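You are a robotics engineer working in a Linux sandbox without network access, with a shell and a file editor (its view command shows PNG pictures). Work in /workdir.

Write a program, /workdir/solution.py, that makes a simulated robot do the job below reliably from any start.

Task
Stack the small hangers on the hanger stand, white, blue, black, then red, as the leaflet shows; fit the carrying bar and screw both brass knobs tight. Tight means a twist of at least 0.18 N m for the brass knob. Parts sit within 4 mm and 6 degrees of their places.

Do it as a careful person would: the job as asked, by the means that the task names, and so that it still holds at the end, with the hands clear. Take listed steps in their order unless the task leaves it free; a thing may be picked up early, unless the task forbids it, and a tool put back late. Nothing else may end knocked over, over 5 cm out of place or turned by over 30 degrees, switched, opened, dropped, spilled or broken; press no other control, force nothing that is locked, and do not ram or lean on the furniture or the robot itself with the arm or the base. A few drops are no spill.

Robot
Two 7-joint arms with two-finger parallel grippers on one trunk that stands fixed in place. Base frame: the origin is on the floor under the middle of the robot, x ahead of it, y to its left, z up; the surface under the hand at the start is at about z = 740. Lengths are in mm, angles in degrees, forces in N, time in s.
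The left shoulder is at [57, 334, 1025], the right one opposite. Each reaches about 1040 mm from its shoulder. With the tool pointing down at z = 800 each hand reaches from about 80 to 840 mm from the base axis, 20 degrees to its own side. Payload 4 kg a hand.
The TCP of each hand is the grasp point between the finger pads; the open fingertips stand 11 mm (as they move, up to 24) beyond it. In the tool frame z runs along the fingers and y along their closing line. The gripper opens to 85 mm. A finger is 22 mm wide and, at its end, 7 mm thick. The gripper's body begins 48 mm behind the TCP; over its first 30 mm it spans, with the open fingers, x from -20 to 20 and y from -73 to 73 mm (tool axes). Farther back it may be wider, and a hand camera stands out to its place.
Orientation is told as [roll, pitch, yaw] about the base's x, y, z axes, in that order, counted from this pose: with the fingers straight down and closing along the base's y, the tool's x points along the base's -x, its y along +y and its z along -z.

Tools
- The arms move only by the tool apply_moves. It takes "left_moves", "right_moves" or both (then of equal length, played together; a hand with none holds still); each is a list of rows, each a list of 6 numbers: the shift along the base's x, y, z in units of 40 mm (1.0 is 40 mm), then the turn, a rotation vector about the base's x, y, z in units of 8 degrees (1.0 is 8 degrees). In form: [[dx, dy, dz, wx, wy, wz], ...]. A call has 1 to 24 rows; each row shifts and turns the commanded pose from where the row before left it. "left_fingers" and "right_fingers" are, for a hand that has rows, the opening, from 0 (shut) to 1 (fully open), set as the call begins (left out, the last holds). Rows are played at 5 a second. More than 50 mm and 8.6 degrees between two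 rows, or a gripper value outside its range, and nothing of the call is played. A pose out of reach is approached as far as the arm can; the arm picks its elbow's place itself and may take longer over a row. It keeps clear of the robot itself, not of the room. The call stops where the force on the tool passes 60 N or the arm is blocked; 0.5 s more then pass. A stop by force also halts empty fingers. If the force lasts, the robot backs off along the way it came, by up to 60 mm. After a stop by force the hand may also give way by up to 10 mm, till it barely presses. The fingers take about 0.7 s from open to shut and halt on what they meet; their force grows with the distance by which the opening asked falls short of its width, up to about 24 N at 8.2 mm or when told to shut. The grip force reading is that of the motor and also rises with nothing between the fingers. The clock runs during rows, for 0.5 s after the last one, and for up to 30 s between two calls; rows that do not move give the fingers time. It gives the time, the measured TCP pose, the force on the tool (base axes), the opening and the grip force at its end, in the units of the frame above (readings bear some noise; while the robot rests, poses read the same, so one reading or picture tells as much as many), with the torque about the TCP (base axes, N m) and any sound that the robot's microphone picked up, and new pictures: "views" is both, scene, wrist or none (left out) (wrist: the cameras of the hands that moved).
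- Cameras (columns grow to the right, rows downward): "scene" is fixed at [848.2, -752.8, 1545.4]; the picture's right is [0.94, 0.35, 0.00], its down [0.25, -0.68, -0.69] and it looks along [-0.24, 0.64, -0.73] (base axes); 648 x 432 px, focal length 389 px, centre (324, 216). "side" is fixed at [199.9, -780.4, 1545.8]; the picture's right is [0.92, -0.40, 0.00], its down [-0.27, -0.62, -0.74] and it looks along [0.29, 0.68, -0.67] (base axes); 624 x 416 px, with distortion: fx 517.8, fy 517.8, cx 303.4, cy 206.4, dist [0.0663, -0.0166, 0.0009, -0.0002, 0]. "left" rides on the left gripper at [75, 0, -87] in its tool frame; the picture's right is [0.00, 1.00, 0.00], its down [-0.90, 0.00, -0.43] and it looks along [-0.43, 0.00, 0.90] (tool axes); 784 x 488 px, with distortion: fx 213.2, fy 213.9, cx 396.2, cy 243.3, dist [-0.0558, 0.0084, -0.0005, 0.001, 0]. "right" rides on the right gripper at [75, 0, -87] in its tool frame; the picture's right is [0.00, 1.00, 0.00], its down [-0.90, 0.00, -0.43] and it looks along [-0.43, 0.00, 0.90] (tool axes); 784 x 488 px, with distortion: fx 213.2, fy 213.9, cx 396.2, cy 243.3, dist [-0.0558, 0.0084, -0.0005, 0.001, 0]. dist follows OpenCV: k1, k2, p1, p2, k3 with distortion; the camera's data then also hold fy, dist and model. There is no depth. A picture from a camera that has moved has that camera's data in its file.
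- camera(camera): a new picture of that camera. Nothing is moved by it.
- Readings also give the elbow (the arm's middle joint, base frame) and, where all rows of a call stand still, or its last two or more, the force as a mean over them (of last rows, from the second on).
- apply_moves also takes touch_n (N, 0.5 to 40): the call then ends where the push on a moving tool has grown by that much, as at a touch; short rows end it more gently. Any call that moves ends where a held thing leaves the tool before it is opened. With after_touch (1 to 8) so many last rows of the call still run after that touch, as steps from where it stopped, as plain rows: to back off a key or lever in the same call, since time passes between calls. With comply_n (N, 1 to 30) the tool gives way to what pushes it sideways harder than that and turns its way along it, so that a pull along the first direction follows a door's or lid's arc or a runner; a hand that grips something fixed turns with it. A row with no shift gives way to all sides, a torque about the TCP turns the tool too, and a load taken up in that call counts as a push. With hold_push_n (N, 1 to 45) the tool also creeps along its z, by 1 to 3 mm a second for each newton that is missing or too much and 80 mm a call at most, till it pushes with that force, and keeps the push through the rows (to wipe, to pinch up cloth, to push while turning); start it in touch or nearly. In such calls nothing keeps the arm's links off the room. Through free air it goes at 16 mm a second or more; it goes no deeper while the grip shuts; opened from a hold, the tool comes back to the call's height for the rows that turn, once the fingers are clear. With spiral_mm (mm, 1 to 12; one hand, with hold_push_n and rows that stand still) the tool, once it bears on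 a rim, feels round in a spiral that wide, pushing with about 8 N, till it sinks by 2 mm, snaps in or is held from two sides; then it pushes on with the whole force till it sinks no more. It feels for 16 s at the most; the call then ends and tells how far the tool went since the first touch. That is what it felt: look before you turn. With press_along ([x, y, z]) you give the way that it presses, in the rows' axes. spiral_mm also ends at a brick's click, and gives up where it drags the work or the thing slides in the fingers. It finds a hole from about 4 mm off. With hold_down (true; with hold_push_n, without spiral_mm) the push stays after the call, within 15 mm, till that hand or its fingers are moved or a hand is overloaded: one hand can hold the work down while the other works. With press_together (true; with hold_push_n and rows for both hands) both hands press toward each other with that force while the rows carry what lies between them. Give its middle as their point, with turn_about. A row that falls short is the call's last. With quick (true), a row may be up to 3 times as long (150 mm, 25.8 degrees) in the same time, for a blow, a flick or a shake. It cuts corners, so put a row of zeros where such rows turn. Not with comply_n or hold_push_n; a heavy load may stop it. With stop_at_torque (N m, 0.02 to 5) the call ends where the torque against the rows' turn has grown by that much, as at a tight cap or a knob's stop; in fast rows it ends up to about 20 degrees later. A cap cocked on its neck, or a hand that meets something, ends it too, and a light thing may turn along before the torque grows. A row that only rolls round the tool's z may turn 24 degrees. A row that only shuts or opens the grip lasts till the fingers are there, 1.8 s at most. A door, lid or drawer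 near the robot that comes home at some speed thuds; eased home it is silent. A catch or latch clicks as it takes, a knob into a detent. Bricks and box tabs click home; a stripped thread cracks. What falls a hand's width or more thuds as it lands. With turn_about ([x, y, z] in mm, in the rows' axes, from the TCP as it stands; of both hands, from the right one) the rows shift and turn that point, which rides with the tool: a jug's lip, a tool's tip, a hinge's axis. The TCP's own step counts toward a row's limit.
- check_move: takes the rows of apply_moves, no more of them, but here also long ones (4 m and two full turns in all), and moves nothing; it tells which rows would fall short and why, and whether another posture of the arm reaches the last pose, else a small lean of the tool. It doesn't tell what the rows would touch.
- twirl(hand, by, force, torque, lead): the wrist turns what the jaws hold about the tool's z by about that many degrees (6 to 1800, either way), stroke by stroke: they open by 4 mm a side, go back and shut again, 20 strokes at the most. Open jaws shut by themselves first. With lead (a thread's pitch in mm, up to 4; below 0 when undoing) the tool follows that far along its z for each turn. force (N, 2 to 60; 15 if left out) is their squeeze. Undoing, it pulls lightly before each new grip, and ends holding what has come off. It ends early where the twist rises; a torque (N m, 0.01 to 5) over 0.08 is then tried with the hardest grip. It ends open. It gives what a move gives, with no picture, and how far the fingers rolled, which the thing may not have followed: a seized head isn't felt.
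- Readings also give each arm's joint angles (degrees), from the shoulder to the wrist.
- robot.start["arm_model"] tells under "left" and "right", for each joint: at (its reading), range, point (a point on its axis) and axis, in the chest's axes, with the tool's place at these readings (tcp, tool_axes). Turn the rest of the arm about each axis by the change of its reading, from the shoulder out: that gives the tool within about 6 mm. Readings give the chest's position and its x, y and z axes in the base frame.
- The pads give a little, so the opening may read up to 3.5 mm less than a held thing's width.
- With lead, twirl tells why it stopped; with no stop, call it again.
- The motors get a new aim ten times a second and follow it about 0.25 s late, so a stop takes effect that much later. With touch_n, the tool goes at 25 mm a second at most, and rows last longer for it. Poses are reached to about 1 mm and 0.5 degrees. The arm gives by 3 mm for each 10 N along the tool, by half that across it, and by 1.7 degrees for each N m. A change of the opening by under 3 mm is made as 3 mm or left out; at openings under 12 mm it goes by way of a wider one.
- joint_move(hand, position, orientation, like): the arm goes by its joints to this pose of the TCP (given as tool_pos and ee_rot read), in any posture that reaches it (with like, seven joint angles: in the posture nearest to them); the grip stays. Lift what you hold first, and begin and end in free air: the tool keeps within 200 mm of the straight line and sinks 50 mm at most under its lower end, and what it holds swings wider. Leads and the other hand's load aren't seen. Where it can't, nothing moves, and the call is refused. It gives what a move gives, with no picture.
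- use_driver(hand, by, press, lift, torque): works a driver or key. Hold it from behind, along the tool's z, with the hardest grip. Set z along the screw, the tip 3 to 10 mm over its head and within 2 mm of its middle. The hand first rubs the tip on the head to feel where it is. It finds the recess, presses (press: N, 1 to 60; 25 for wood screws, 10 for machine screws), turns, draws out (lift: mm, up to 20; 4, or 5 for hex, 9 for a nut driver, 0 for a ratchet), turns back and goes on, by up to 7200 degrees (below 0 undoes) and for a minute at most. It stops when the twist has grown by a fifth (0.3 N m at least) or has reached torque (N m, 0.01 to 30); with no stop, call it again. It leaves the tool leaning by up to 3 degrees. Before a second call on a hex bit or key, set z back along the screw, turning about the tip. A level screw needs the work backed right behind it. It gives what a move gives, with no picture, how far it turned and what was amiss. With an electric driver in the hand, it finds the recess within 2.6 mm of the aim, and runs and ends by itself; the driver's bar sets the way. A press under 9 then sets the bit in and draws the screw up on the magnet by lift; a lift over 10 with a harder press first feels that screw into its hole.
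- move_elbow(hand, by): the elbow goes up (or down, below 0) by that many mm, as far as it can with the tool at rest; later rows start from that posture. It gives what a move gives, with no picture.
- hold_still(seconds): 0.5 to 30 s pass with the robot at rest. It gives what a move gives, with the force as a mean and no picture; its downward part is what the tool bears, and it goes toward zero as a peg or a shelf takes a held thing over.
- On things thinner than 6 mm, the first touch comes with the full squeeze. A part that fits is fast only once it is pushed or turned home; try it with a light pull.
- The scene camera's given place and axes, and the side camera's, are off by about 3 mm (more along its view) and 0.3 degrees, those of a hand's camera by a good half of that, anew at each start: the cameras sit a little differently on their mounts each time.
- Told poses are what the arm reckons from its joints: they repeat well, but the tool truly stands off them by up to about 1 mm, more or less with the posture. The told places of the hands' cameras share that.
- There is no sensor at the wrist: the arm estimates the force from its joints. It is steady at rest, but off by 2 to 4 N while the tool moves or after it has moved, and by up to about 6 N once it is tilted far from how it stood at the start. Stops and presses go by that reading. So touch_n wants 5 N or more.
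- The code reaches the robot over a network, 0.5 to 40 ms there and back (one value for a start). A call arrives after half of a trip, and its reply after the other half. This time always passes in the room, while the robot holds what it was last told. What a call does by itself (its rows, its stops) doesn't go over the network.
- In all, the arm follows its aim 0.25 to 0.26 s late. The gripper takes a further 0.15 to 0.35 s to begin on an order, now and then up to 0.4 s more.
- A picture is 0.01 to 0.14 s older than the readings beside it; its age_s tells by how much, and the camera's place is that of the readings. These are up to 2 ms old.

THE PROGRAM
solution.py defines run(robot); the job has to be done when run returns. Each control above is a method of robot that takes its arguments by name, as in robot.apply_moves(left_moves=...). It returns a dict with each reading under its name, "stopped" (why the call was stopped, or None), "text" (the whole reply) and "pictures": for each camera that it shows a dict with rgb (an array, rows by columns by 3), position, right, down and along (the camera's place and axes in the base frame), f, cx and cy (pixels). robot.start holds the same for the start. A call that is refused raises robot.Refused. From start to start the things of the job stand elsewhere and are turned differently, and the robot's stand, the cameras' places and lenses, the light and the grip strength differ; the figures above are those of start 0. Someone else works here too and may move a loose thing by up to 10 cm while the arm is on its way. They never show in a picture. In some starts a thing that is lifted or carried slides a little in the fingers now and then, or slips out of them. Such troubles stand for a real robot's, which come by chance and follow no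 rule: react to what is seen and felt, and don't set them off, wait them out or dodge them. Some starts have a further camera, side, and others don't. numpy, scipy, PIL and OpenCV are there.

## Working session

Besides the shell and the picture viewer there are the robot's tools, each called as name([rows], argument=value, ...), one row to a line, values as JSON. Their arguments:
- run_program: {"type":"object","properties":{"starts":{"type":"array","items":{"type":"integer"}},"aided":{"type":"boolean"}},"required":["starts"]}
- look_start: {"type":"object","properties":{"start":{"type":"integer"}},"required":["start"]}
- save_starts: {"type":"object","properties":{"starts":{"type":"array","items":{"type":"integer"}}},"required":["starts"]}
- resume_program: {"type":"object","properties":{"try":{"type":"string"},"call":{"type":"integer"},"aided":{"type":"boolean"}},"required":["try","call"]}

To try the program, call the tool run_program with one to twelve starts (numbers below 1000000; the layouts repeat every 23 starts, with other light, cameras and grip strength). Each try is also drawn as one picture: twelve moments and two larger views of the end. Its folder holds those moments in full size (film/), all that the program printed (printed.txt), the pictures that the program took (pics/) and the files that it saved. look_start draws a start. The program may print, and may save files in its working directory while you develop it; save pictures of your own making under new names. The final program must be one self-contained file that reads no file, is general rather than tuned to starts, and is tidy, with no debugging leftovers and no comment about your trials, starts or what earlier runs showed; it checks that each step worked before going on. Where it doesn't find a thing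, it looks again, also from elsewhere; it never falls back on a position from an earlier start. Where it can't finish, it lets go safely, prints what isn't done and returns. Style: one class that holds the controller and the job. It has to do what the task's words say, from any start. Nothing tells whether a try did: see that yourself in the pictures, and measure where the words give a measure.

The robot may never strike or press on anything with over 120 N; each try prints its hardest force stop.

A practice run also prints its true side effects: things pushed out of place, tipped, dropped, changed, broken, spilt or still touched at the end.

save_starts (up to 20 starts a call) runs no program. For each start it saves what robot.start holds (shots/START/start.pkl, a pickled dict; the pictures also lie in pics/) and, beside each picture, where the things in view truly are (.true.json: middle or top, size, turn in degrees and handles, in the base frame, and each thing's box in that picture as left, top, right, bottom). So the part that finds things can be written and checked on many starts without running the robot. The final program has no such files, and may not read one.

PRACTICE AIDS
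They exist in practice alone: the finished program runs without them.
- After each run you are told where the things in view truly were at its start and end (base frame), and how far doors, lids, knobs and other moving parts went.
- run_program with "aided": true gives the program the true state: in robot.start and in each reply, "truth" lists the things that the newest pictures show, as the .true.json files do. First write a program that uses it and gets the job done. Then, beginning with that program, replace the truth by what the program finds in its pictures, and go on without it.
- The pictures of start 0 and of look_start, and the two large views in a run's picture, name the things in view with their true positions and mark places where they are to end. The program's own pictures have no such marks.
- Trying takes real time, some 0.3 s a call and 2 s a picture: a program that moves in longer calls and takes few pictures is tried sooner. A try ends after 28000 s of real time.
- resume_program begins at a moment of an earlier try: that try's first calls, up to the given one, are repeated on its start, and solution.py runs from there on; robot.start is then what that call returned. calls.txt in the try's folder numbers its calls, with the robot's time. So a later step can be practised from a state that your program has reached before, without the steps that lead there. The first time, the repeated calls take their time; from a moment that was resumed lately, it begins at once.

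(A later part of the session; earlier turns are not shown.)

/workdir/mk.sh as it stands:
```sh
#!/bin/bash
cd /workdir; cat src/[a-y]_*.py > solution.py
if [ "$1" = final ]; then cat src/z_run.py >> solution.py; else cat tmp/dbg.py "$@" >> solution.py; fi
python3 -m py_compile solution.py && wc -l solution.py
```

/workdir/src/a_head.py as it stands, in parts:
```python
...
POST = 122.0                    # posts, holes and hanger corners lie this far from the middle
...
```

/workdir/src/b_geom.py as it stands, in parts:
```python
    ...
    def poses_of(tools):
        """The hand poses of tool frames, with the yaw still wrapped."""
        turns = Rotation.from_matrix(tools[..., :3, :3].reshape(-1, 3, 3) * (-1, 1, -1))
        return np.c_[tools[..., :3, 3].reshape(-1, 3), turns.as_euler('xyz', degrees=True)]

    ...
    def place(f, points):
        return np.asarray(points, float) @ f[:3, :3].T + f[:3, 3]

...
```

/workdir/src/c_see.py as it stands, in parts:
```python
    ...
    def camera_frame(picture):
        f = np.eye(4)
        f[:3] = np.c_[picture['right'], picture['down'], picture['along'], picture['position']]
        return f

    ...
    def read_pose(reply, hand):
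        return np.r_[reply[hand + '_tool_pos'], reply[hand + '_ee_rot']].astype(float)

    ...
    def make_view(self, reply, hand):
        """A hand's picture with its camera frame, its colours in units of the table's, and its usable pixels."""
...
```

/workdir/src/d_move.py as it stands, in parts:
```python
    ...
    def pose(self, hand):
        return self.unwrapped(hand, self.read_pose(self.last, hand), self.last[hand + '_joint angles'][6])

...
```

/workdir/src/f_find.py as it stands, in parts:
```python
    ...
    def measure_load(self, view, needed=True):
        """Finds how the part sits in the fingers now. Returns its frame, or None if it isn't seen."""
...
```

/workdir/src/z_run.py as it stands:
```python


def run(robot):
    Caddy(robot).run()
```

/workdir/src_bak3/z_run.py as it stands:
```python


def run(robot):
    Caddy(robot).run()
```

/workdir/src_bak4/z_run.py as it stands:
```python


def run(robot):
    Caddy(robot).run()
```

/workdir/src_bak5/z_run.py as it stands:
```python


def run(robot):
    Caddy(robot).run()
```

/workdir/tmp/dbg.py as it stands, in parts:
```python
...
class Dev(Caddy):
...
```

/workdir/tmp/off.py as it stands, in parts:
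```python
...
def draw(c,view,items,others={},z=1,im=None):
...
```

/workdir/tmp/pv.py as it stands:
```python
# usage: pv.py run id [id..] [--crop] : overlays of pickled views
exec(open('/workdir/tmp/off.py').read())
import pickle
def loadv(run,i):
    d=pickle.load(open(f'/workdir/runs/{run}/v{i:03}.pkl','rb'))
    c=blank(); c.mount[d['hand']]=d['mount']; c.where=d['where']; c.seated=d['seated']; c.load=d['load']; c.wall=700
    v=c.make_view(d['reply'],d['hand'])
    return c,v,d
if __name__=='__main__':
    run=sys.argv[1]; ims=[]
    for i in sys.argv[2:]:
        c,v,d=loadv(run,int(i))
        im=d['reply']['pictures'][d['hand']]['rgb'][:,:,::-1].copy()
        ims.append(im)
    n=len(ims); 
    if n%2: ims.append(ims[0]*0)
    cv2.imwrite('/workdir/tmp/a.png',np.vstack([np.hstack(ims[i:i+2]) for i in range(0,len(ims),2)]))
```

run_program(starts=[46,47,48,49,50,51,52,53,54,55,56,57])

```text
start 46: the program ran to its end; ended at 821 s after 263 calls; force stops 0; side effects: none; picture: runs/033_start46/film.png
truly, at the start (base frame, mm): hanger stand middle [556.0, 94.0, 800.0], turned -168.0 degrees; small hanger middle [435.0, -263.0, 745.0], turned -65.0 degrees; small hanger middle [751.0, 359.0, 745.0], turned -90.0 degrees; small hanger middle [522.0, 364.0, 745.0], turned -87.0 degrees; small hanger middle [696.0, -328.0, 745.0], turned -97.0 degrees; carrying bar middle [790.0, -24.0, 746.0], turned -90.0 degrees; brass knob middle [362.0, 210.0, 751.0], turned -121.0 degrees; brass knob middle [512.0, -53.0, 751.0], turned 39.0 degrees
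truly, at the end (base frame, mm): hanger stand middle [557.0, 94.0, 800.0], turned -169.0 degrees; small hanger middle [564.0, 63.0, 765.0], turned -169.0 degrees; small hanger middle [565.0, 62.0, 775.0], turned -169.0 degrees; small hanger middle [563.0, 63.0, 785.0], turned -168.0 degrees; small hanger middle [562.0, 63.0, 795.0], turned -169.0 degrees; carrying bar middle [551.0, 121.0, 841.0], turned -169.0 degrees; brass knob middle [671.0, 146.0, 859.0], turned -119.0 degrees; brass knob middle [432.0, 97.0, 859.0], turned 161.0 degrees; drying rod middle [544.0, -658.0, 763.0], turned -90.0 degrees
All parts are seated and both knobs are tight.

start 47: the program ran to its end; ended at 764 s after 246 calls; force stops 0; side effects: none; picture: runs/033_start47/film.png
truly, at the start (base frame, mm): hanger stand middle [548.0, -35.0, 800.0], turned 178.0 degrees; small hanger middle [450.0, -203.0, 745.0], turned -178.0 degrees; small hanger middle [748.0, 355.0, 745.0], turned -90.0 degrees; small hanger middle [494.0, 293.0, 745.0], turned -62.0 degrees; small hanger middle [731.0, -282.0, 745.0], turned -89.0 degrees; carrying bar middle [771.0, 51.0, 746.0], turned -91.0 degrees; brass knob middle [544.0, 83.0, 751.0], turned -69.0 degrees; brass knob middle [570.0, -385.0, 751.0], turned 107.0 degrees
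truly, at the end (base frame, mm): hanger stand middle [548.0, -34.0, 800.0], turned 178.0 degrees; small hanger middle [547.0, -67.0, 765.0], turned 177.0 degrees; small hanger middle [546.0, -67.0, 775.0], turned 178.0 degrees; small hanger middle [547.0, -67.0, 785.0], turned 178.0 degrees; small hanger middle [546.0, -67.0, 795.0], turned 178.0 degrees; carrying bar middle [551.0, -6.0, 841.0], turned -2.0 degrees; brass knob middle [428.0, 0.0, 859.0], turned -114.0 degrees; brass knob middle [671.0, -11.0, 859.0], turned -170.0 degrees; drying rod middle [544.0, -658.0, 763.0], turned -90.0 degrees
All parts are seated and both knobs are tight.

start 48: the program ran to its end; ended at 759 s after 237 calls; force stops 0; side effects: none; picture: runs/033_start48/film.png
truly, at the start (base frame, mm): hanger stand middle [638.0, 40.0, 800.0], turned -90.0 degrees; small hanger middle [411.0, -214.0, 745.0], turned 164.0 degrees; small hanger middle [734.0, 366.0, 745.0], turned -85.0 degrees; small hanger middle [426.0, 366.0, 745.0], turned -177.0 degrees; small hanger middle [771.0, -375.0, 745.0], turned -119.0 degrees; carrying bar middle [755.0, 61.0, 746.0], turned -89.0 degrees; brass knob middle [694.0, -161.0, 751.0], turned 6.0 degrees; brass knob middle [526.0, -23.0, 751.0], turned -2.0 degrees
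truly, at the end (base frame, mm): hanger stand middle [637.0, 40.0, 800.0], turned -90.0 degrees; small hanger middle [671.0, 39.0, 765.0], turned -90.0 degrees; small hanger middle [669.0, 39.0, 775.0], turned -91.0 degrees; small hanger middle [669.0, 41.0, 785.0], turned -90.0 degrees; small hanger middle [671.0, 40.0, 795.0], turned -90.0 degrees; carrying bar middle [610.0, 40.0, 841.0], turned -90.0 degrees; brass knob middle [609.0, -82.0, 859.0], turned 157.0 degrees; brass knob middle [610.0, 162.0, 859.0], turned 15.0 degrees; drying rod middle [542.0, -635.0, 763.0], turned -96.0 degrees
All parts are seated and both knobs are tight.

start 49: the program ran to its end; ended at 870 s after 297 calls; force stops 0; side effects: none; picture: runs/033_start49/film.png
truly, at the start (base frame, mm): hanger stand middle [599.0, 137.0, 800.0], turned -88.0 degrees; small hanger middle [492.0, -204.0, 745.0], turned -14.0 degrees; small hanger middle [751.0, 465.0, 745.0], turned -91.0 degrees; small hanger middle [479.0, 526.0, 745.0], turned -51.0 degrees; small hanger middle [751.0, -227.0, 745.0], turned -90.0 degrees; carrying bar middle [810.0, 130.0, 746.0], turned -90.0 degrees; brass knob middle [730.0, 170.0, 751.0], turned 106.0 degrees; brass knob middle [446.0, 127.0, 751.0], turned 135.0 degrees
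truly, at the end (base frame, mm): hanger stand middle [598.0, 136.0, 800.0], turned -88.0 degrees; small hanger middle [631.0, 137.0, 765.0], turned -88.0 degrees; small hanger middle [630.0, 136.0, 775.0], turned -88.0 degrees; small hanger middle [631.0, 138.0, 785.0], turned -88.0 degrees; small hanger middle [629.0, 139.0, 795.0], turned -88.0 degrees; carrying bar middle [571.0, 135.0, 841.0], turned 92.0 degrees; brass knob middle [574.0, 14.0, 859.0], turned -129.0 degrees; brass knob middle [565.0, 257.0, 859.0], turned 111.0 degrees; drying rod middle [544.0, -558.0, 763.0], turned -90.0 degrees; drying rod middle [578.0, -558.0, 763.0], turned -90.0 degrees
All parts are seated and both knobs are tight.

start 50: the program ran to its end; ended at 1307 s after 568 calls; force stops 2, the hardest at 74 N; side effects: none; picture: runs/033_start50/film.png
truly, at the start (base frame, mm): hanger stand middle [660.0, 35.0, 800.0], turned -86.0 degrees; small hanger middle [482.0, -353.0, 745.0], turned 100.0 degrees; small hanger middle [759.0, 365.0, 745.0], turned -94.0 degrees; small hanger middle [401.0, 225.0, 745.0], turned 97.0 degrees; small hanger middle [770.0, -294.0, 745.0], turned -94.0 degrees; carrying bar middle [811.0, 44.0, 746.0], turned -96.0 degrees; brass knob middle [454.0, -5.0, 751.0], turned -131.0 degrees; brass knob middle [518.0, -72.0, 751.0], turned -113.0 degrees
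truly, at the end (base frame, mm): hanger stand middle [533.0, -142.0, 800.0], turned -56.0 degrees; small hanger middle [559.0, -125.0, 765.0], turned -56.0 degrees; small hanger middle [559.0, -125.0, 775.0], turned -56.0 degrees; small hanger middle [560.0, -127.0, 785.0], turned -56.0 degrees; small hanger middle [559.0, -124.0, 795.0], turned -56.0 degrees; carrying bar middle [511.0, -159.0, 841.0], turned -56.0 degrees; brass knob middle [441.0, -58.0, 859.0], turned -168.0 degrees; brass knob middle [579.0, -259.0, 859.0], turned -3.0 degrees; drying rod middle [544.0, -658.0, 763.0], turned -90.0 degrees
At 291 s: the bar is not seen in the hand.
At 299 s: the right arm stopped: stopped in row 3 (right hand): the force on the tool passed its limit at 60 N (the readings are from after the stop); the commanded pose is now the measured one.
At 306 s: the right arm stopped: stopped in row 3 (right hand): the force on the tool passed its limit at 74 N (the readings are from after the stop); the commanded pose is now the measured one.
At 320 s: the bar is not where it was.
All parts are seated and both knobs are tight.

start 51: the program ran to its end; ended at 754 s after 239 calls; force stops 0; side effects: none; picture: runs/033_start51/film.png
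truly, at the start (base frame, mm): hanger stand middle [625.0, -41.0, 800.0], turned -92.0 degrees; small hanger middle [446.0, -352.0, 745.0], turned 161.0 degrees; small hanger middle [762.0, 360.0, 745.0], turned 108.0 degrees; small hanger middle [352.0, 187.0, 745.0], turned 94.0 degrees; small hanger middle [723.0, -422.0, 745.0], turned -102.0 degrees; carrying bar middle [743.0, -7.0, 746.0], turned -101.0 degrees; brass knob middle [516.0, 93.0, 751.0], turned 102.0 degrees; brass knob middle [425.0, -40.0, 751.0], turned -154.0 degrees
truly, at the end (base frame, mm): hanger stand middle [624.0, -41.0, 800.0], turned -92.0 degrees; small hanger middle [657.0, -43.0, 765.0], turned -92.0 degrees; small hanger middle [657.0, -42.0, 775.0], turned -91.0 degrees; small hanger middle [656.0, -41.0, 785.0], turned -91.0 degrees; small hanger middle [657.0, -43.0, 795.0], turned -91.0 degrees; carrying bar middle [596.0, -40.0, 841.0], turned -92.0 degrees; brass knob middle [600.0, 81.0, 859.0], turned -60.0 degrees; brass knob middle [593.0, -163.0, 859.0], turned -2.0 degrees
All parts are seated and both knobs are tight.

start 52: the program ran to its end; ended at 819 s after 266 calls; force stops 0; side effects: none; picture: runs/033_start52/film.png
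truly, at the start (base frame, mm): hanger stand middle [672.0, 113.0, 800.0], turned -87.0 degrees; small hanger middle [545.0, -298.0, 745.0], turned 90.0 degrees; small hanger middle [788.0, 454.0, 745.0], turned -40.0 degrees; small hanger middle [455.0, 415.0, 745.0], turned 80.0 degrees; small hanger middle [748.0, -241.0, 745.0], turned -84.0 degrees; carrying bar middle [818.0, 69.0, 746.0], turned -91.0 degrees; brass knob middle [423.0, -30.0, 751.0], turned 143.0 degrees; brass knob middle [406.0, -126.0, 751.0], turned -50.0 degrees
truly, at the end (base frame, mm): hanger stand middle [672.0, 112.0, 800.0], turned -87.0 degrees; small hanger middle [705.0, 114.0, 765.0], turned -87.0 degrees; small hanger middle [705.0, 115.0, 775.0], turned -87.0 degrees; small hanger middle [705.0, 115.0, 785.0], turned -87.0 degrees; small hanger middle [705.0, 115.0, 795.0], turned -87.0 degrees; carrying bar middle [644.0, 110.0, 841.0], turned -88.0 degrees; brass knob middle [639.0, 233.0, 859.0], turned -178.0 degrees; brass knob middle [650.0, -11.0, 859.0], turned 3.0 degrees; drying rod middle [544.0, -608.0, 763.0], turned -90.0 degrees; drying rod middle [578.0, -608.0, 763.0], turned -90.0 degrees
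All parts are seated and both knobs are tight.

start 53: the program ran to its end; ended at 1425 s after 625 calls; force stops 0; side effects: none; picture: runs/033_start53/film.png
truly, at the start (base frame, mm): hanger stand middle [682.0, 34.0, 800.0], turned -89.0 degrees; small hanger middle [473.0, -390.0, 745.0], turned -159.0 degrees; small hanger middle [798.0, 355.0, 745.0], turned -90.0 degrees; small hanger middle [456.0, 400.0, 745.0], turned 9.0 degrees; small hanger middle [791.0, -276.0, 745.0], turned -95.0 degrees; carrying bar middle [865.0, 27.0, 746.0], turned -89.0 degrees; brass knob middle [527.0, 159.0, 751.0], turned 78.0 degrees; brass knob middle [817.0, 6.0, 751.0], turned -106.0 degrees
truly, at the end (base frame, mm): hanger stand middle [682.0, 34.0, 800.0], turned -89.0 degrees; small hanger middle [716.0, 34.0, 765.0], turned -89.0 degrees; small hanger middle [715.0, 34.0, 775.0], turned -89.0 degrees; small hanger middle [715.0, 35.0, 785.0], turned -89.0 degrees; small hanger middle [715.0, 34.0, 795.0], turned -88.0 degrees; carrying bar middle [654.0, 33.0, 841.0], turned -89.0 degrees; brass knob middle [651.0, 156.0, 859.0], turned 45.0 degrees; brass knob middle [656.0, -88.0, 859.0], turned 105.0 degrees
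At 48 s: the left arm stopped: stopped in row 7 (left hand): the held thing left the tool; the commanded pose is now the measured one.
At 233 s: the right arm stopped: stopped in row 9 (right hand): the held thing left the tool; the commanded pose is now the measured one.
At 363 s: the left arm stopped: stopped in row 4 (left hand): the held thing left the tool; the commanded pose is now the measured one.
At 491 s: the left arm stopped: stopped in row 8 (left hand): the held thing left the tool; the commanded pose is now the measured one.
At 774 s: the right arm stopped: stopped in row 6 (right hand): the held thing left the tool; the commanded pose is now the measured one.
All parts are seated and both knobs are tight.

start 54: the program ran to its end; ended at 785 s after 245 calls; force stops 0; side effects: none; picture: runs/033_start54/film.png
truly, at the start (base frame, mm): hanger stand middle [580.0, 111.0, 800.0], turned 4.0 degrees; small hanger middle [538.0, -168.0, 745.0], turned 80.0 degrees; small hanger middle [764.0, 448.0, 745.0], turned -92.0 degrees; small hanger middle [503.0, 439.0, 745.0], turned -102.0 degrees; small hanger middle [750.0, -237.0, 745.0], turned -82.0 degrees; carrying bar middle [816.0, 78.0, 746.0], turned -97.0 degrees; brass knob middle [449.0, 246.0, 751.0], turned 171.0 degrees; brass knob middle [698.0, -43.0, 751.0], turned 74.0 degrees
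truly, at the end (base frame, mm): hanger stand middle [581.0, 109.0, 800.0], turned 4.0 degrees; small hanger middle [578.0, 143.0, 765.0], turned 4.0 degrees; small hanger middle [579.0, 143.0, 775.0], turned 5.0 degrees; small hanger middle [576.0, 141.0, 785.0], turned 4.0 degrees; small hanger middle [577.0, 141.0, 795.0], turned 4.0 degrees; carrying bar middle [582.0, 82.0, 841.0], turned -176.0 degrees; brass knob middle [704.0, 90.0, 859.0], turned -94.0 degrees; brass knob middle [461.0, 73.0, 859.0], turned 110.0 degrees; drying rod middle [544.0, -608.0, 763.0], turned -90.0 degrees; drying rod middle [578.0, -608.0, 763.0], turned -90.0 degrees
All parts are seated and both knobs are tight.

start 55: the program ran to its end; ended at 1130 s after 281 calls; force stops 0; side effects: none; picture: runs/033_start55/film.png
truly, at the start (base frame, mm): hanger stand middle [584.0, 58.0, 800.0], turned -88.0 degrees; small hanger middle [538.0, -279.0, 745.0], turned 72.0 degrees; small hanger middle [804.0, 370.0, 745.0], turned -88.0 degrees; small hanger middle [536.0, 394.0, 745.0], turned 87.0 degrees; small hanger middle [752.0, -237.0, 745.0], turned -90.0 degrees; carrying bar middle [768.0, 72.0, 746.0], turned -76.0 degrees; brass knob middle [468.0, -30.0, 751.0], turned 54.0 degrees; brass knob middle [475.0, 118.0, 751.0], turned -13.0 degrees
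truly, at the end (base frame, mm): hanger stand middle [581.0, 57.0, 800.0], turned -89.0 degrees; small hanger middle [615.0, 58.0, 765.0], turned -89.0 degrees; small hanger middle [615.0, 58.0, 775.0], turned -89.0 degrees; small hanger middle [613.0, 60.0, 785.0], turned -88.0 degrees; small hanger middle [615.0, 58.0, 795.0], turned -89.0 degrees; carrying bar middle [554.0, 56.0, 841.0], turned -89.0 degrees; brass knob middle [556.0, -65.0, 859.0], turned 41.0 degrees; brass knob middle [551.0, 179.0, 859.0], turned 115.0 degrees; drying rod middle [544.0, -608.0, 763.0], turned -90.0 degrees; drying rod middle [578.0, -608.0, 763.0], turned -90.0 degrees
All parts are seated and both knobs are tight.

start 56: the program ran to its end; ended at 786 s after 258 calls; force stops 0; side effects: none; picture: runs/033_start56/film.png
truly, at the start (base frame, mm): hanger stand middle [687.0, -65.0, 800.0], turned -90.0 degrees; small hanger middle [507.0, -323.0, 745.0], turned -84.0 degrees; small hanger middle [759.0, 262.0, 745.0], turned -90.0 degrees; small hanger middle [505.0, 231.0, 745.0], turned 5.0 degrees; small hanger middle [724.0, -390.0, 745.0], turned -98.0 degrees; carrying bar middle [810.0, -51.0, 746.0], turned -94.0 degrees; brass knob middle [379.0, -172.0, 751.0], turned 9.0 degrees; brass knob middle [463.0, 35.0, 751.0], turned -35.0 degrees
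truly, at the end (base frame, mm): hanger stand middle [686.0, -64.0, 800.0], turned -90.0 degrees; small hanger middle [719.0, -65.0, 765.0], turned -90.0 degrees; small hanger middle [720.0, -64.0, 775.0], turned -90.0 degrees; small hanger middle [720.0, -64.0, 785.0], turned -90.0 degrees; small hanger middle [718.0, -63.0, 795.0], turned -90.0 degrees; carrying bar middle [658.0, -65.0, 841.0], turned -90.0 degrees; brass knob middle [658.0, -186.0, 859.0], turned 177.0 degrees; brass knob middle [658.0, 58.0, 859.0], turned -79.0 degrees
All parts are seated and both knobs are tight.

start 57: the program ran to its end; ended at 989 s after 382 calls; force stops 0; side effects: none; picture: runs/033_start57/film.png
truly, at the start (base frame, mm): hanger stand middle [672.0, 7.0, 800.0], turned -88.0 degrees; small hanger middle [463.0, -309.0, 745.0], turned 131.0 degrees; small hanger middle [792.0, 364.0, 745.0], turned -86.0 degrees; small hanger middle [441.0, 412.0, 745.0], turned 51.0 degrees; small hanger middle [736.0, -325.0, 745.0], turned -81.0 degrees; carrying bar middle [789.0, 18.0, 746.0], turned -98.0 degrees; brass knob middle [638.0, 209.0, 751.0], turned -179.0 degrees; brass knob middle [346.0, 75.0, 751.0], turned -38.0 degrees
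truly, at the end (base frame, mm): hanger stand middle [671.0, 7.0, 800.0], turned -88.0 degrees; small hanger middle [705.0, 9.0, 765.0], turned -88.0 degrees; small hanger middle [705.0, 8.0, 775.0], turned -88.0 degrees; small hanger middle [703.0, 8.0, 785.0], turned -87.0 degrees; small hanger middle [705.0, 8.0, 795.0], turned -88.0 degrees; carrying bar middle [644.0, 7.0, 841.0], turned -88.0 degrees; brass knob middle [638.0, 128.0, 859.0], turned 118.0 degrees; brass knob middle [648.0, -116.0, 859.0], turned -33.0 degrees; drying rod middle [544.0, -658.0, 763.0], turned -90.0 degrees
At 528 s: the right arm stopped: stopped in row 6 (right hand): the held thing left the tool; the commanded pose is now the measured one.
All parts are seated and both knobs are tight.
```

View /workdir/runs/033_start50/film.png

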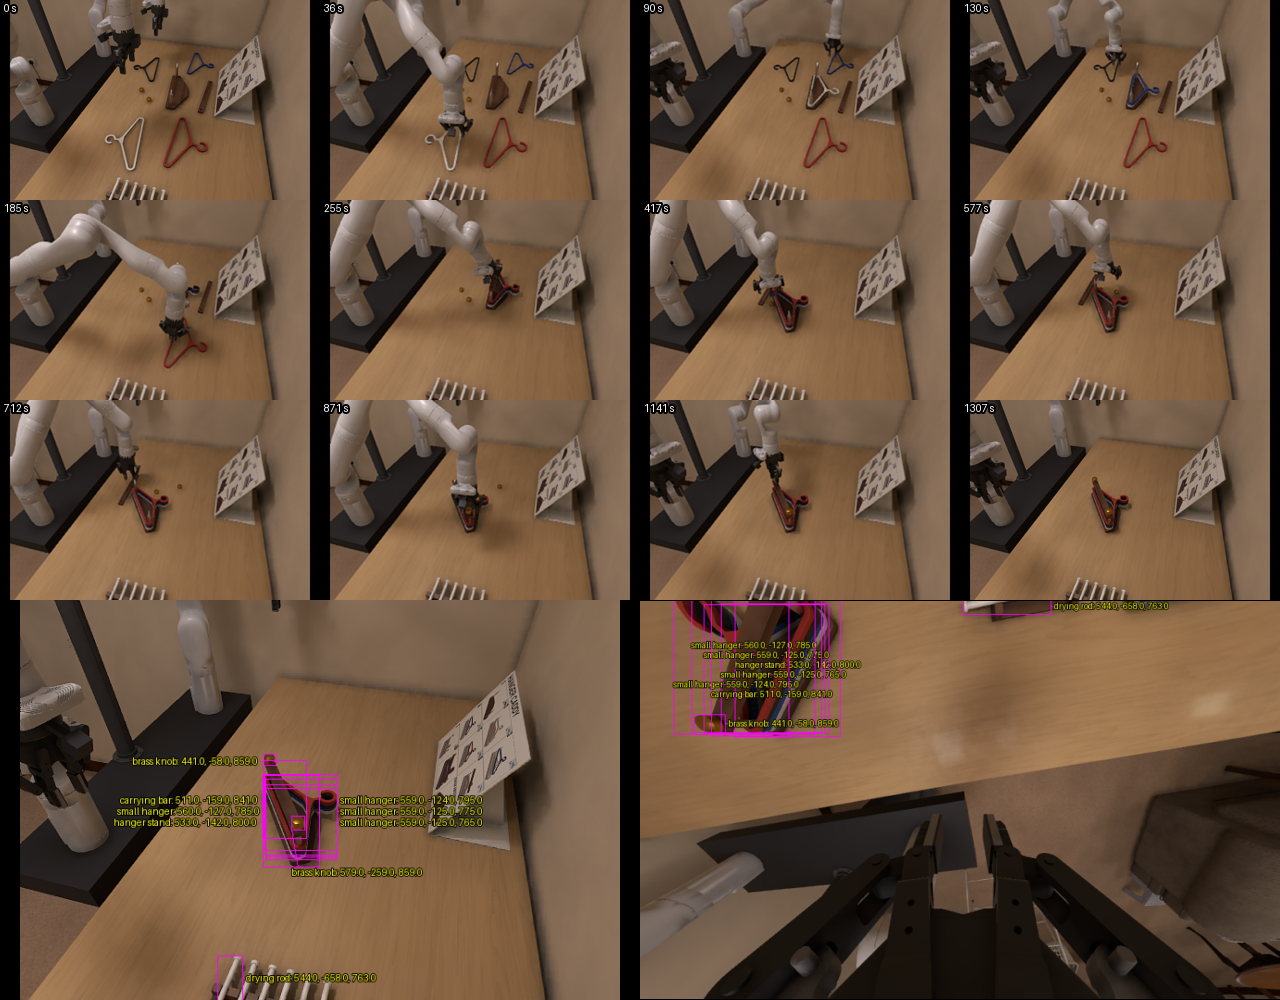

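```bash
cd /workdir; cp solution.py solution_033.py; ls runs/033_start50 runs/033_start50/pics | head -150 | tr '\n' ' '; awk '$2>225 && $2<322' runs/033_start50/calls.txt | awk '{printf "%s:%s:%s ", $1,$2,substr($4,1,5)}'
```

```text
runs/033_start50: calls.txt film film.png pics printed.txt solution.py  runs/033_start50/pics: 000_left.json 000_left.png 000_right.json 000_right.png 000_scene.json 000_scene.png 000_side.json 000_side.png 004_left.json 004_left.png 008_left.json 008_left.png 018_right.json 018_right.png 021_right.json 021_right.png 033_right.json 033_right.png 041_right.json 041_right.png 049_right.json 049_right.png 052_right.json 052_right.png 057_right.json 057_right.png 063_right.json 063_right.png 073_left.json 073_left.png 081_left.json 081_left.png 087_left.json 087_left.png 091_left.json 091_left.png 096_left.json 096_left.png 101_left.json 101_left.png 104_left.json 104_left.png 112_left.json 112_left.png 119_left.json 119_left.png 122_left.json 122_left.png 127_left.json 127_left.png 132_left.json 132_left.png 140_right.json 140_right.png 147_right.json 147_right.png 152_right.json 152_right.png 156_right.json 156_right.png 161_right.json 161_right.png 165_right.json 165_right.png 175_right.json 175_right.png 181_right.json 181_right.png 185_right.json 185_right.png 188_right.json 188_right.png 192_right.json 192_right.png 197_right.json 197_right.png 200_right.json 200_right.png 205_right.json 205_right.png 209_right.json 209_right.png 212_right.json 212_right.png 217_right.json 217_right.png 221_right.json 221_right.png 232_right.json 232_right.png 237_right.json 237_right.png 243_right.json 243_right.png 258_left.json 258_left.png 261_left.json 261_left.png 271_right.json 271_right.png 274_right.json 274_right.png 283_right.json 283_right.png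 287_right.json 287_right.png 294_right.json 294_right.png 301_right.json 301_right.png 305_right.json 305_right.png 313_right.json 313_right.png 319_right.json 319_right.png 323_right.json 323_right.png 331_right.json 331_right.png 337_right.json 337_right.png 342_right.json 342_right.png 349_right.json 349_right.png 357_left.json 357_left.png 364_left.json 364_left.png 370_left.json 370_left.png 375_left.json 375_left.png 385_right.json 385_right.png 389_right.json 389_right.png 396_right.json 396_right.png 405_left.json 143:227.6:apply 144:230.0:apply 145:230.7:apply 146:232.7:apply 147:233.8:apply 148:235.9:apply 149:237.8:apply 150:240.4:apply 151:241.1:apply 152:242.3:check 153:244.7:apply 154:245.4:apply 155:247.2:check 156:248.7:apply 157:249.4:apply 158:252.1:apply 159:253.0:apply 160:254.5:apply 161:255.2:apply 162:257.6:apply 163:257.7:check 164:259.2:apply 165:259.9:apply 166:261.4:check 167:263.0:apply 168:263.7:apply 169:266.1:apply 170:267.0:apply 171:269.3:apply 172:270.0:apply 173:272.9:apply 174:273.0:check 175:274.5:apply 176:275.2:apply 177:276.7:check 178:278.4:apply 179:279.1:apply 180:281.6:apply 181:282.5:apply 182:285.1:apply 183:285.8:apply 184:288.7:apply 185:288.8:check 186:290.3:apply 187:291.0:apply 188:292.7:apply 189:293.1:check 190:295.3:apply 191:297.4:apply 192:297.4:check 193:298.6:apply 194:300.9:apply 195:301.2:check 196:302.7:apply 197:303.4:apply 198:305.7:apply 199:308.0:apply 200:308.4:check 201:311.3:apply 202:312.0:apply 203:314.2:apply 204:315.7:apply 205:318.4:apply 206:319.6:apply 207:320.3:apply 
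```

```bash
cd /workdir; cat runs/033_start50/pics/205_right.json | head -c 600; python3 - <<'EOF'
import cv2,numpy as np,json
ids=[185,188,192,197,200,205,209,212,217,221,232,237]
ims=[]
for i in ids:
    im=cv2.imread(f'/workdir/runs/033_start50/pics/{i:03}_right.png'); im=cv2.resize(im,None,fx=.66,fy=.66,interpolation=cv2.INTER_AREA)
    j=json.load(open(f'/workdir/runs/033_start50/pics/{i:03}_right.json'))
    cv2.putText(im,f"{i} {np.round(j['position'])}",(5,15),0,.5,(255,255,255),1); ims.append(im)
cv2.imwrite('/workdir/tmp/a.png',np.vstack([np.hstack(ims[i:i+3]) for i in range(0,12,3)]))
EOF
```

```text
{"position": [627.5, -124.0, 921.7], "right": [-0.9649, -0.067, -0.254], "down": [-0.2463, 0.5672, 0.7859], "along": [0.0914, 0.8208, -0.5639], "f": 213.2, "cx": 396.2, "cy": 243.3, "fy": 213.9, "dist": [-0.0558, 0.0084, -0.0005, 0.001, 0], "model": "radial", "age_s": 0.038}
```

View /workdir/tmp/a.png

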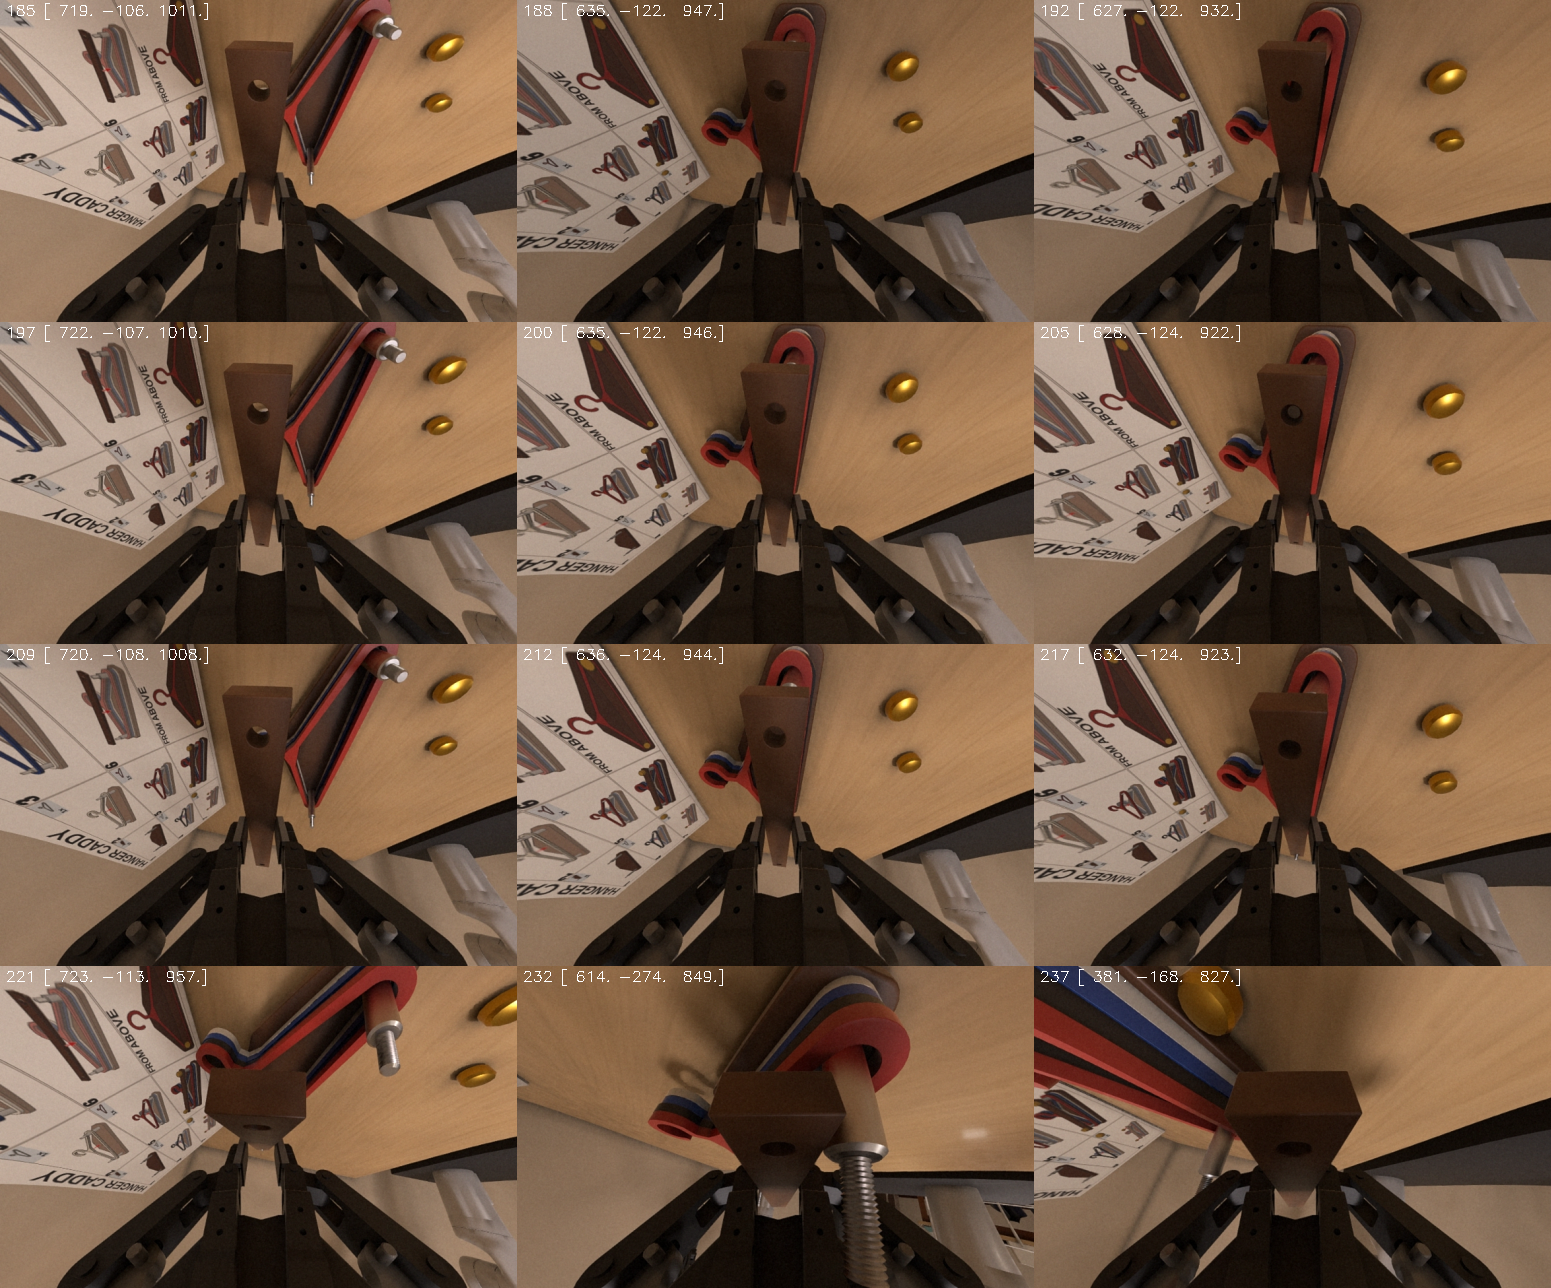

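```bash
cd /workdir; cat > tmp/r.py <<'EOF'
Dev.maxt=1
EOF
./mk.sh tmp/r.py
```

```text
1535 solution.py
```

run_program(starts=[50], aided=true)

```text
start 50: the program ran to its end; ended at 769 s after 249 calls; force stops 0; side effects: none; picture: runs/034_start50/film.png
truly, at the start (base frame, mm): hanger stand middle [660.0, 35.0, 800.0], turned -86.0 degrees; small hanger middle [482.0, -353.0, 745.0], turned 100.0 degrees; small hanger middle [759.0, 365.0, 745.0], turned -94.0 degrees; small hanger middle [401.0, 225.0, 745.0], turned 97.0 degrees; small hanger middle [770.0, -294.0, 745.0], turned -94.0 degrees; carrying bar middle [811.0, 44.0, 746.0], turned -96.0 degrees; brass knob middle [454.0, -5.0, 751.0], turned -131.0 degrees; brass knob middle [518.0, -72.0, 751.0], turned -113.0 degrees
truly, at the end (base frame, mm): hanger stand middle [659.0, 35.0, 800.0], turned -85.0 degrees; small hanger middle [692.0, 37.0, 765.0], turned -85.0 degrees; small hanger middle [693.0, 37.0, 775.0], turned -85.0 degrees; small hanger middle [693.0, 37.0, 785.0], turned -85.0 degrees; small hanger middle [692.0, 37.0, 795.0], turned -85.0 degrees; carrying bar middle [632.0, 34.0, 841.0], turned -86.0 degrees; brass knob middle [621.0, 154.0, 859.0], turned -126.0 degrees; brass knob middle [641.0, -89.0, 859.0], turned 47.0 degrees; drying rod middle [544.0, -658.0, 763.0], turned -90.0 degrees
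All parts are seated and both knobs are tight.
seated 7 tight 2 wall 631.0 elbow gap 251 cpu 45
```

```bash
cd /workdir; grep -E "PICK bar|measure_load bar|aim stand|MISS|thread_on ->" runs/034_start50/log.txt | tail -12 | sed -E 's/ +/ /g' | cut -c1-200; cat > tmp/u4.py <<'EOF'
exec(open('/workdir/tmp/pv.py').read().split("if __name__")[0])
import json,pickle
def frompic(c,run,i,hand,told,gap):
    p=json.load(open(f'/workdir/runs/{run}/pics/{i:03}_{hand}.json')); p['rgb']=cv2.imread(f'/workdir/runs/{run}/pics/{i:03}_{hand}.png')[:,:,::-1].copy()
    tool=c.camera_frame(p)@np.linalg.inv(told); P=c.poses_of(tool)[0]
    return c.make_view({'pictures':{hand:p},hand+'_tool_pos':P[:3],hand+'_ee_rot':P[3:],hand+'_finger_gap':gap},hand),P
I=[i for i in range(30,45) if (lambda d:d['load'] and d['load'][0]=='bar')(pickle.load(open(f'/workdir/runs/034_start50/v{i:03}.pkl','rb')))]
c,v,d=loadv('034_start50',I[0]); h=d['hand']
told=np.linalg.inv(c.tool(c.read_pose(d['reply'],h)))@c.camera_frame(d['reply']['pictures'][h])
fit0=c.fit
def fit(*a,**k):
    r=fit0(*a,**k); c.r=r; return r
c.fit=fit
ims=[]
for i in (181,185,188,192,197,200,205,209,212,217,221,232):
    v,P=frompic(c,'033_start50',i,h,told,25.5)
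    f=c.measure_load(v,False)
    st=c.where['stand']; g=np.linalg.inv(st)@c.r[0]
    print(i,P.round(1),'n%.0f sh%.2f'%c.r[1:],'held',pose(np.linalg.inv(c.load[1])).round(1),'holes',c.place(g,[(POST,0,0),(-POST,0,0)]).round(1).tolist())
    if i>=205: ims.append(draw(c,v,{'bar':c.r[0]},z=1)[:400,150:650])
cv2.imwrite('/workdir/tmp/a.png',np.vstack([np.hstack(ims[i:i+3]) for i in range(0,6,3)]))
EOF
python3 tmp/u4.py
```

```text
[132 t248] fit measure_load bar [36] [632. 31.8 874. 7.2 0.4 94.5] d [-0.5 1.6 0.9 7.5 0.4 -0.1] n218 sh0.78 err [-1.2 -0.1 -0. ] -0.5 tilt 1
[132 t248] fit aim stand [36] [633.1 32. 740.1 0. -0. -85.7] d [ 0.5 -0.6 0.1 0. -0. -0.2] n71 sh0.86 err [ 1.1 -0.9 0.1] 0.3 tilt 0
[132 t248] fit aim stand [35, 36] [633.1 32.8 739.1 -0. 0.1 -85.5] d [-0.3 -0.5 -0.9 -0. 0.1 -0.1] n184 sh0.71 err [ 1.1 -0. -0.9] 0.5 tilt 0
[136 t254] fit measure_load bar [37] [634.5 33.5 861.6 -5.3 0.2 94.5] d [-0.1 -1.2 -1. -5.3 0.5 -0.1] n220 sh0.78 err [-0.1 0.5 -0.4] -0.5 tilt 7
[137 t257] thread_on -> False
[139 t259] fit measure_load bar [38] [721.9 48.7 937.2 -0.6 0.2 94.5] d [ 0.4 -0.2 -0.4 -0.4 -0. 0. ] n243 sh0.86 err [-0.2 0.8 -0.8] -0.5 tilt 2
[141 t263] fit measure_load bar [39] [634.2 33.1 872.3 -1.7 0.2 94.5] d [ 0.1 -0.3 -0.2 -1.5 0.1 -0. ] n171 sh0.79 err [ 0. 0.1 -0.7] 0.5 tilt 1
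[141 t263] fit aim stand [39] [633.2 32.1 740.1 0. -0. -85.7] d [ 0.6 -0.5 0.1 0. -0. -0.2] n75 sh0.90 err [ 1.1 -0.8 0.1] 0.3 tilt 0
[141 t263] fit aim stand [38, 39] [632.8 33.1 739.1 -0.1 0.1 -85.6] d [-0.5 -0.8 -0.9 -0.1 0.1 -0.1] n220 sh0.74 err [ 0.8 0.2 -1. ] 0.4 tilt 0
[141 t263] MISS [ 0.8 -0.1 27.6 -0.1 -0.3 0.1] [np.True_, np.False_] next [ 0.5 0.5 0. 0. 0. -0.3]
[145 t270] fit measure_load bar [40] [633. 34.2 852.2 -0.7 0. 94.3] d [-0.1 -0.1 -0. -0.6 0.2 -0. ] n173 sh0.80 err [-0.1 0.1 -0.8] 0.3 tilt 0
[146 t274] thread_on -> True
181 [791.6  -7.9 816.2 -11.4 -27.1  89.1] n240 sh0.88 held [ -46.7    4.1   31.5 -168.2   27.4 -174.8] holes [[-112.5, 190.4, 43.9], [127.6, 147.0, 45.0]]
185 [719.6   1.1 969.3 -11.8 -27.3  99.3] n184 sh0.87 held [ -47.3    3.6   31.8 -169.9   27.4 -175.7] holes [[-131.1, 90.4, 197.5], [112.9, 89.8, 197.6]]
188 [633.9 -14.6 905.2 -10.1 -27.5  98.9] n209 sh0.78 held [ -47.1    6.1   30.  -161.2   27.1 -171.5] holes [[-121.5, 0.5, 133.4], [122.5, 1.0, 135.2]]
192 [630.7 -14.3 892.4 -18.6 -26.9 102.8] n221 sh0.81 held [ -47.1    4.1   30.9 -167.9   27.6 -174.8] holes [[-122.4, 2.0, 122.1], [121.6, 3.2, 122.1]]
197 [721.7   0.7 969.3 -11.9 -27.9 100. ] n186 sh0.88 held [ -47.5    3.5   31.7 -170.2   27.9 -175.9] holes [[-130.8, 90.5, 197.9], [113.2, 92.8, 197.5]]
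200 [633.6 -14.7 905.3  -9.8 -27.8  98.8] n212 sh0.79 held [ -47.4    5.5   30.4 -163.3   27.8 -172.6] holes [[-121.6, -0.1, 132.9], [122.3, 1.1, 135.2]]
205 [630.2 -15.6 882.8 -16.6 -27.8 101.8] n225 sh0.83 held [ -47.7    4.2   31.4 -167.8   28.8 -174.6] holes [[-121.4, 1.5, 110.3], [122.6, 1.4, 112.4]]
209 [720.1   0.4 968.7 -12.5 -28.6  99.8] n180 sh0.87 held [ -48.     3.3   32.  -170.8   29.  -176.2] holes [[-131.0, 90.6, 196.3], [113.0, 90.9, 197.1]]
212 [634.  -15.4 905.1  -8.9 -29.3  98.3] n200 sh0.75 held [ -47.6    5.1   30.3 -164.    29.1 -172.7] holes [[-121.2, 0.3, 133.3], [122.8, 0.9, 134.9]]
217 [631.7 -15.1 885.3 -15.5 -28.9 102.6] n181 sh0.73 held [ -49.6    4.4   29.9 -165.6   34.6 -172.9] holes [[-120.3, 0.3, 99.2], [122.6, 2.5, 122.7]]
221 [722.7  -1.2 929.7 -14.3 -34.4 101.2] n27 sh0.19 held [ -49.6    4.4   29.9 -165.6   34.6 -172.9] holes [[-133.3, 93.8, 139.0], [108.3, 91.6, 173.2]]
232 [ 535.5 -193.3  822.5  -14.3  -34.9  145.2] n50 sh0.32 held [ -54.5    4.2   26.5 -165.1   39.9 -172. ] holes [[88.9, -228.8, 40.6], [265.8, -62.0, 62.0]]
```

```bash
cd /workdir; cat tmp/s5.py; for f in runs/02[5-9]_*/log.txt runs/03[0-4]_*/log.txt; do [ -f $f ] && awk -v r=$(echo $f | cut -d/ -f2 | sed 's/start//') '/INSTALL/{p=$4} /PICK bar/{g=$0; sub(/.*\[/,"",g); gsub(/ +/," ",g); s=s " <" g} /MISS/&&p=="bar"{m=$0; sub(/.*\] \[/,"",m); sub(/\] next.*/,"",m); gsub(/np\.|_|rue|alse| |,/,"",m); s=s "(" m ")"} /thread_on ->/&&p=="bar"{s=s substr($5,1,1)} END{if(s) print r, s}' $f; done | cut -c1-170
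```

```text
import sys; VV=sys.argv[1:]; sys.argv=sys.argv[:1]
exec(open('/workdir/tmp/k7.py').read())
runs=[l.split('/')[-2] for l in sorted(glob.glob('/workdir/runs/02[2-7]_*/log.txt'))]
S=[s for s in seqs('bar',runs,7) if len(s[1])>=3]
print(len(S),sum(len(s[1]) for s in S))
C={}
def go2(label,first,later,contrast):
    CONTRAST['wood']=contrast; E=[]; SH=[]
    for run,ids in S:
        load=None
            c,v,d=loadv(run,i)
            if load: c.load=load
            IN_HAND['bar']=later if k>1 else first
            res=[]; old=c.fit
            def spy(*a,**k): r=old(*a,**k); res.append(r); return r
            c.fit=spy; c.measure_load(v,False); load=c.load
            e=terr(c,d["reply"].get("truth") or [],load[0],v["tool"]@load[1])
            if e is None or k==0: continue
            if abs(e[4])>90: e[4]=c.lean(v["tool"]@load[1])-(180-(c.lean(v["tool"]@load[1])-e[4]))
            SH.append(res[0][2])
            if abs(e[0])>2.5 or abs(e[4])>3: print('   ',label,run,i,k,e,'%.2f'%res[0][2])
            else: E.append(e)
    E=np.array(E); print(label,len(E),'rms',np.sqrt((E**2).mean(0)),'p95',np.percentile(np.abs(E),95,axis=0),'max',np.abs(E).max(0),'share',np.percentile(SH,[5,25,50]),flush=True)
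V={'0':((6,.5,1,1,1.5,.7),(6,.5,1,1,1.5,.7),(0,-1,0)),
   '1':((6,.5,1,1,1.5,.7),(6,.5,1,1,1.5,.7),ANY),
   '2':((6,.7,1.5,3,3,1),(1,.7,1.5,2,3,1),ANY),
   '3':((6,.7,1.5,3,3,1),(1,.7,1.5,2,3,1),(0,-1,0)),
   '4':((6,.5,1,3,3,1),(.5,.5,1,1.5,3,.7),ANY),
   '5':((6,.5,1,3,3,1),(6,.5,1,1.5,3,.7),ANY)}
V['a']=((2,.7,1.5,3,3,1),)*2+((0,-1,0),)
V['b']=((1,.7,1.5,3,3,1),)*2+((0,-1,0),)
V['c']=((1,.5,1,2,2,.7),)*2+((0,-1,0),)
V['d']=((1,.7,2,5,5,1),)*2+((0,-1,0),)
for k in VV: go2(k,*V[k])
025_1  < 8. 2. 30. -5. 20. 0.] < 8. 2. 30. -5. 20. 0.] < 8. 2. 30. -5. 20. 0.]T
025_11  <-61. 2. 30.1 -5. -28. 0. ]T
025_12  <-32.9 4.1 32. -10. -20. 0. ]T
025_13  <-61. 2. 30.1 -5. -28. 0. ]T
025_14  < -8. -2. 30. 5. -20. 0.]F(FF)F(FF)F(FF)F(FF)F(FF)F < -8. 0. 27.8 0. -20. 0. ]T
025_15  <-61. -2. 30.1 5. -28. -0. ] <-36. -2. 30.1 5. -28. -0. ]T
025_16  <-54.1 2. 29.2 -5. -10. 0. ]T
025_17  < 8. 2. 30. -5. 20. 0.] <-29.1 0. 27.1 0. -10. 0. ]T
025_18  <-33. 2. 30. -5. -20. -0.]T
025_19  < -8. 0. 27.8 0. -20. 0. ] < -8. 0. 27.8 0. -20. 0. ] < -8. 0. 27.8 0. -20. 0. ]T
025_4  <-61. 2. 30.1 -5. -28. 0. ] <-58. -2. 30. 5. -20. 0.] <-58. -2. 30. 5. -20. 0.]F(FF)F(FF)T
025_6  <-39.1 4.1 32.1 -10. 28. -0. ]T
026_0  <11. -2. 30.1 5. 28. 0. ] < 8. 0. 27.8 0. 20. 0. ]T
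026_2  <-29.1 -2. 29.2 5. -10. -0. ] <-49.1 0. 27.1 0. -10. 0. ]T
026_22  <11. -2. 30.1 5. 28. 0. ] < 8. 2. 30. -5. 20. 0.] < 8. 2. 30. -5. 20. 0.]T
026_3  < 7.9 4.1 32. -10. 20. -0. ] < 8. 0. 27.8 0. 20. 0. ]T
027_1  < 8. 2. 30. -5. 20. 0.] <11. 2. 30.1 -5. 28. -0. ] < 8. 0. 27.8 0. 20. 0. ]T
027_12  <-42.9 4.1 32. -10. -20. 0. ] <-59.1 2. 29.2 -5. -10. 0. ]T
027_13  < 7.9 4.1 32. -10. 20. -0. ] <-25. 0. 25.5 0. 0. 0. ]T
027_17  < 8. 2. 30. -5. 20. 0.] < 8. 0. 27.8 0. 20. 0. ]F(FF)T
027_20  <-17. 2. 30. -5. 20. 0.] < 8. 2. 30. -5. 20. 0.]T
027_4  <-45.9 4.1 31.7 -10. -28. 0. ] < 8. 0. 27.8 0. 20. 0. ]T
027_6  < 8. -2. 30. 5. 20. -0.] <11. 0. 27.9 0. 28. 0. ]T
028_23  <11. -2. 30.1 5. 28. 0. ]F(FF)F(FF)F(FF)F(FF)F(FF)F <-20.9 0. 27.1 0. 10. 0. ]T
028_24  < 8. 2. 30. -5. 20. 0.]T
028_25  <-29.1 -2. 29.2 5. -10. -0. ]T
028_26  < 8. 2. 30. -5. 20. 0.] < 7.9 4.1 32. -10. 20. -0. ]T <-59.1 2. 29.2 -5. -10. 0. ] < 8. 0. 27.8 0. 20. 0. ]F(FF)T
028_27  <-45.9 4.1 31.7 -10. -28. 0. ] <35.9 -4.1 31.7 10. 28. 0. ]T
028_28  <-37. -2. 30. 5. 20. -0.]T
028_29  < 8. -2. 30. 5. 20. -0.]T
028_30  < 8. 2. 30. -5. 20. 0.] < 8. 2. 30. -5. 20. 0.]
028_31  <-65.9 4.1 31.7 -10. -28. 0. ]F(FF)F(FT)F(FT)T
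028_32  < 8. 0. 27.8 0. 20. 0. ]T
028_33  <-66. 2. 30.1 -5. -28. 0. ]T
028_34  <-66. 2. 30.1 -5. -28. 0. ] <-56. 2. 30.1 -5. -28. 0. ]T
029_30  < 8. 1.9 30. -5.3 19.9 -1.8]F(FF)T
029_35  <-66. 3.6 31.7 -11.3 -27.5 5.3]T
029_36  < 8. 3.8 32. -10.6 19.7 -3.6]F(FF)T
029_37  < 8. 1.9 30. -5.3 19.9 -1.8]
029_38  <-56. -1.8 30.1 5.7 -27.9 -2.7]T
029_39  <-39.1 2. 29.2 -5.1 -10. 0.9]T
029_40  < 8. 1.9 30. -5.3 19.9 -1.8]T
029_41  <-29.1 4. 31.2 -10.2 -9.8 1.8]T
029_42  <-49.1 0. 27.1 0. -10. 0. ]T
029_43  <-17. 1.9 30. -5.3 19.9 -1.8]T
029_44  < 8. -1.9 30. 5.3 19.9 1.8]T
029_45  <11. -1.8 30.1 5.7 27.9 2.7]F(FT)F(FF)F(FT)T
031_37  < 8. 1.9 30. -5.3 19.9 -1.8] <-39.1 -2. 29.2 5.1 -10. -0.9]T
032_30  < 8. 0. 27.8 0. 20. 0. ]F(FF)F(FF)F(FF)F <-25. 0. 25.5 0. 0. 0. ]T
034_50  <-46. 3.6 31.7 -11.3 -27.5 5.3]F(TF)T
```

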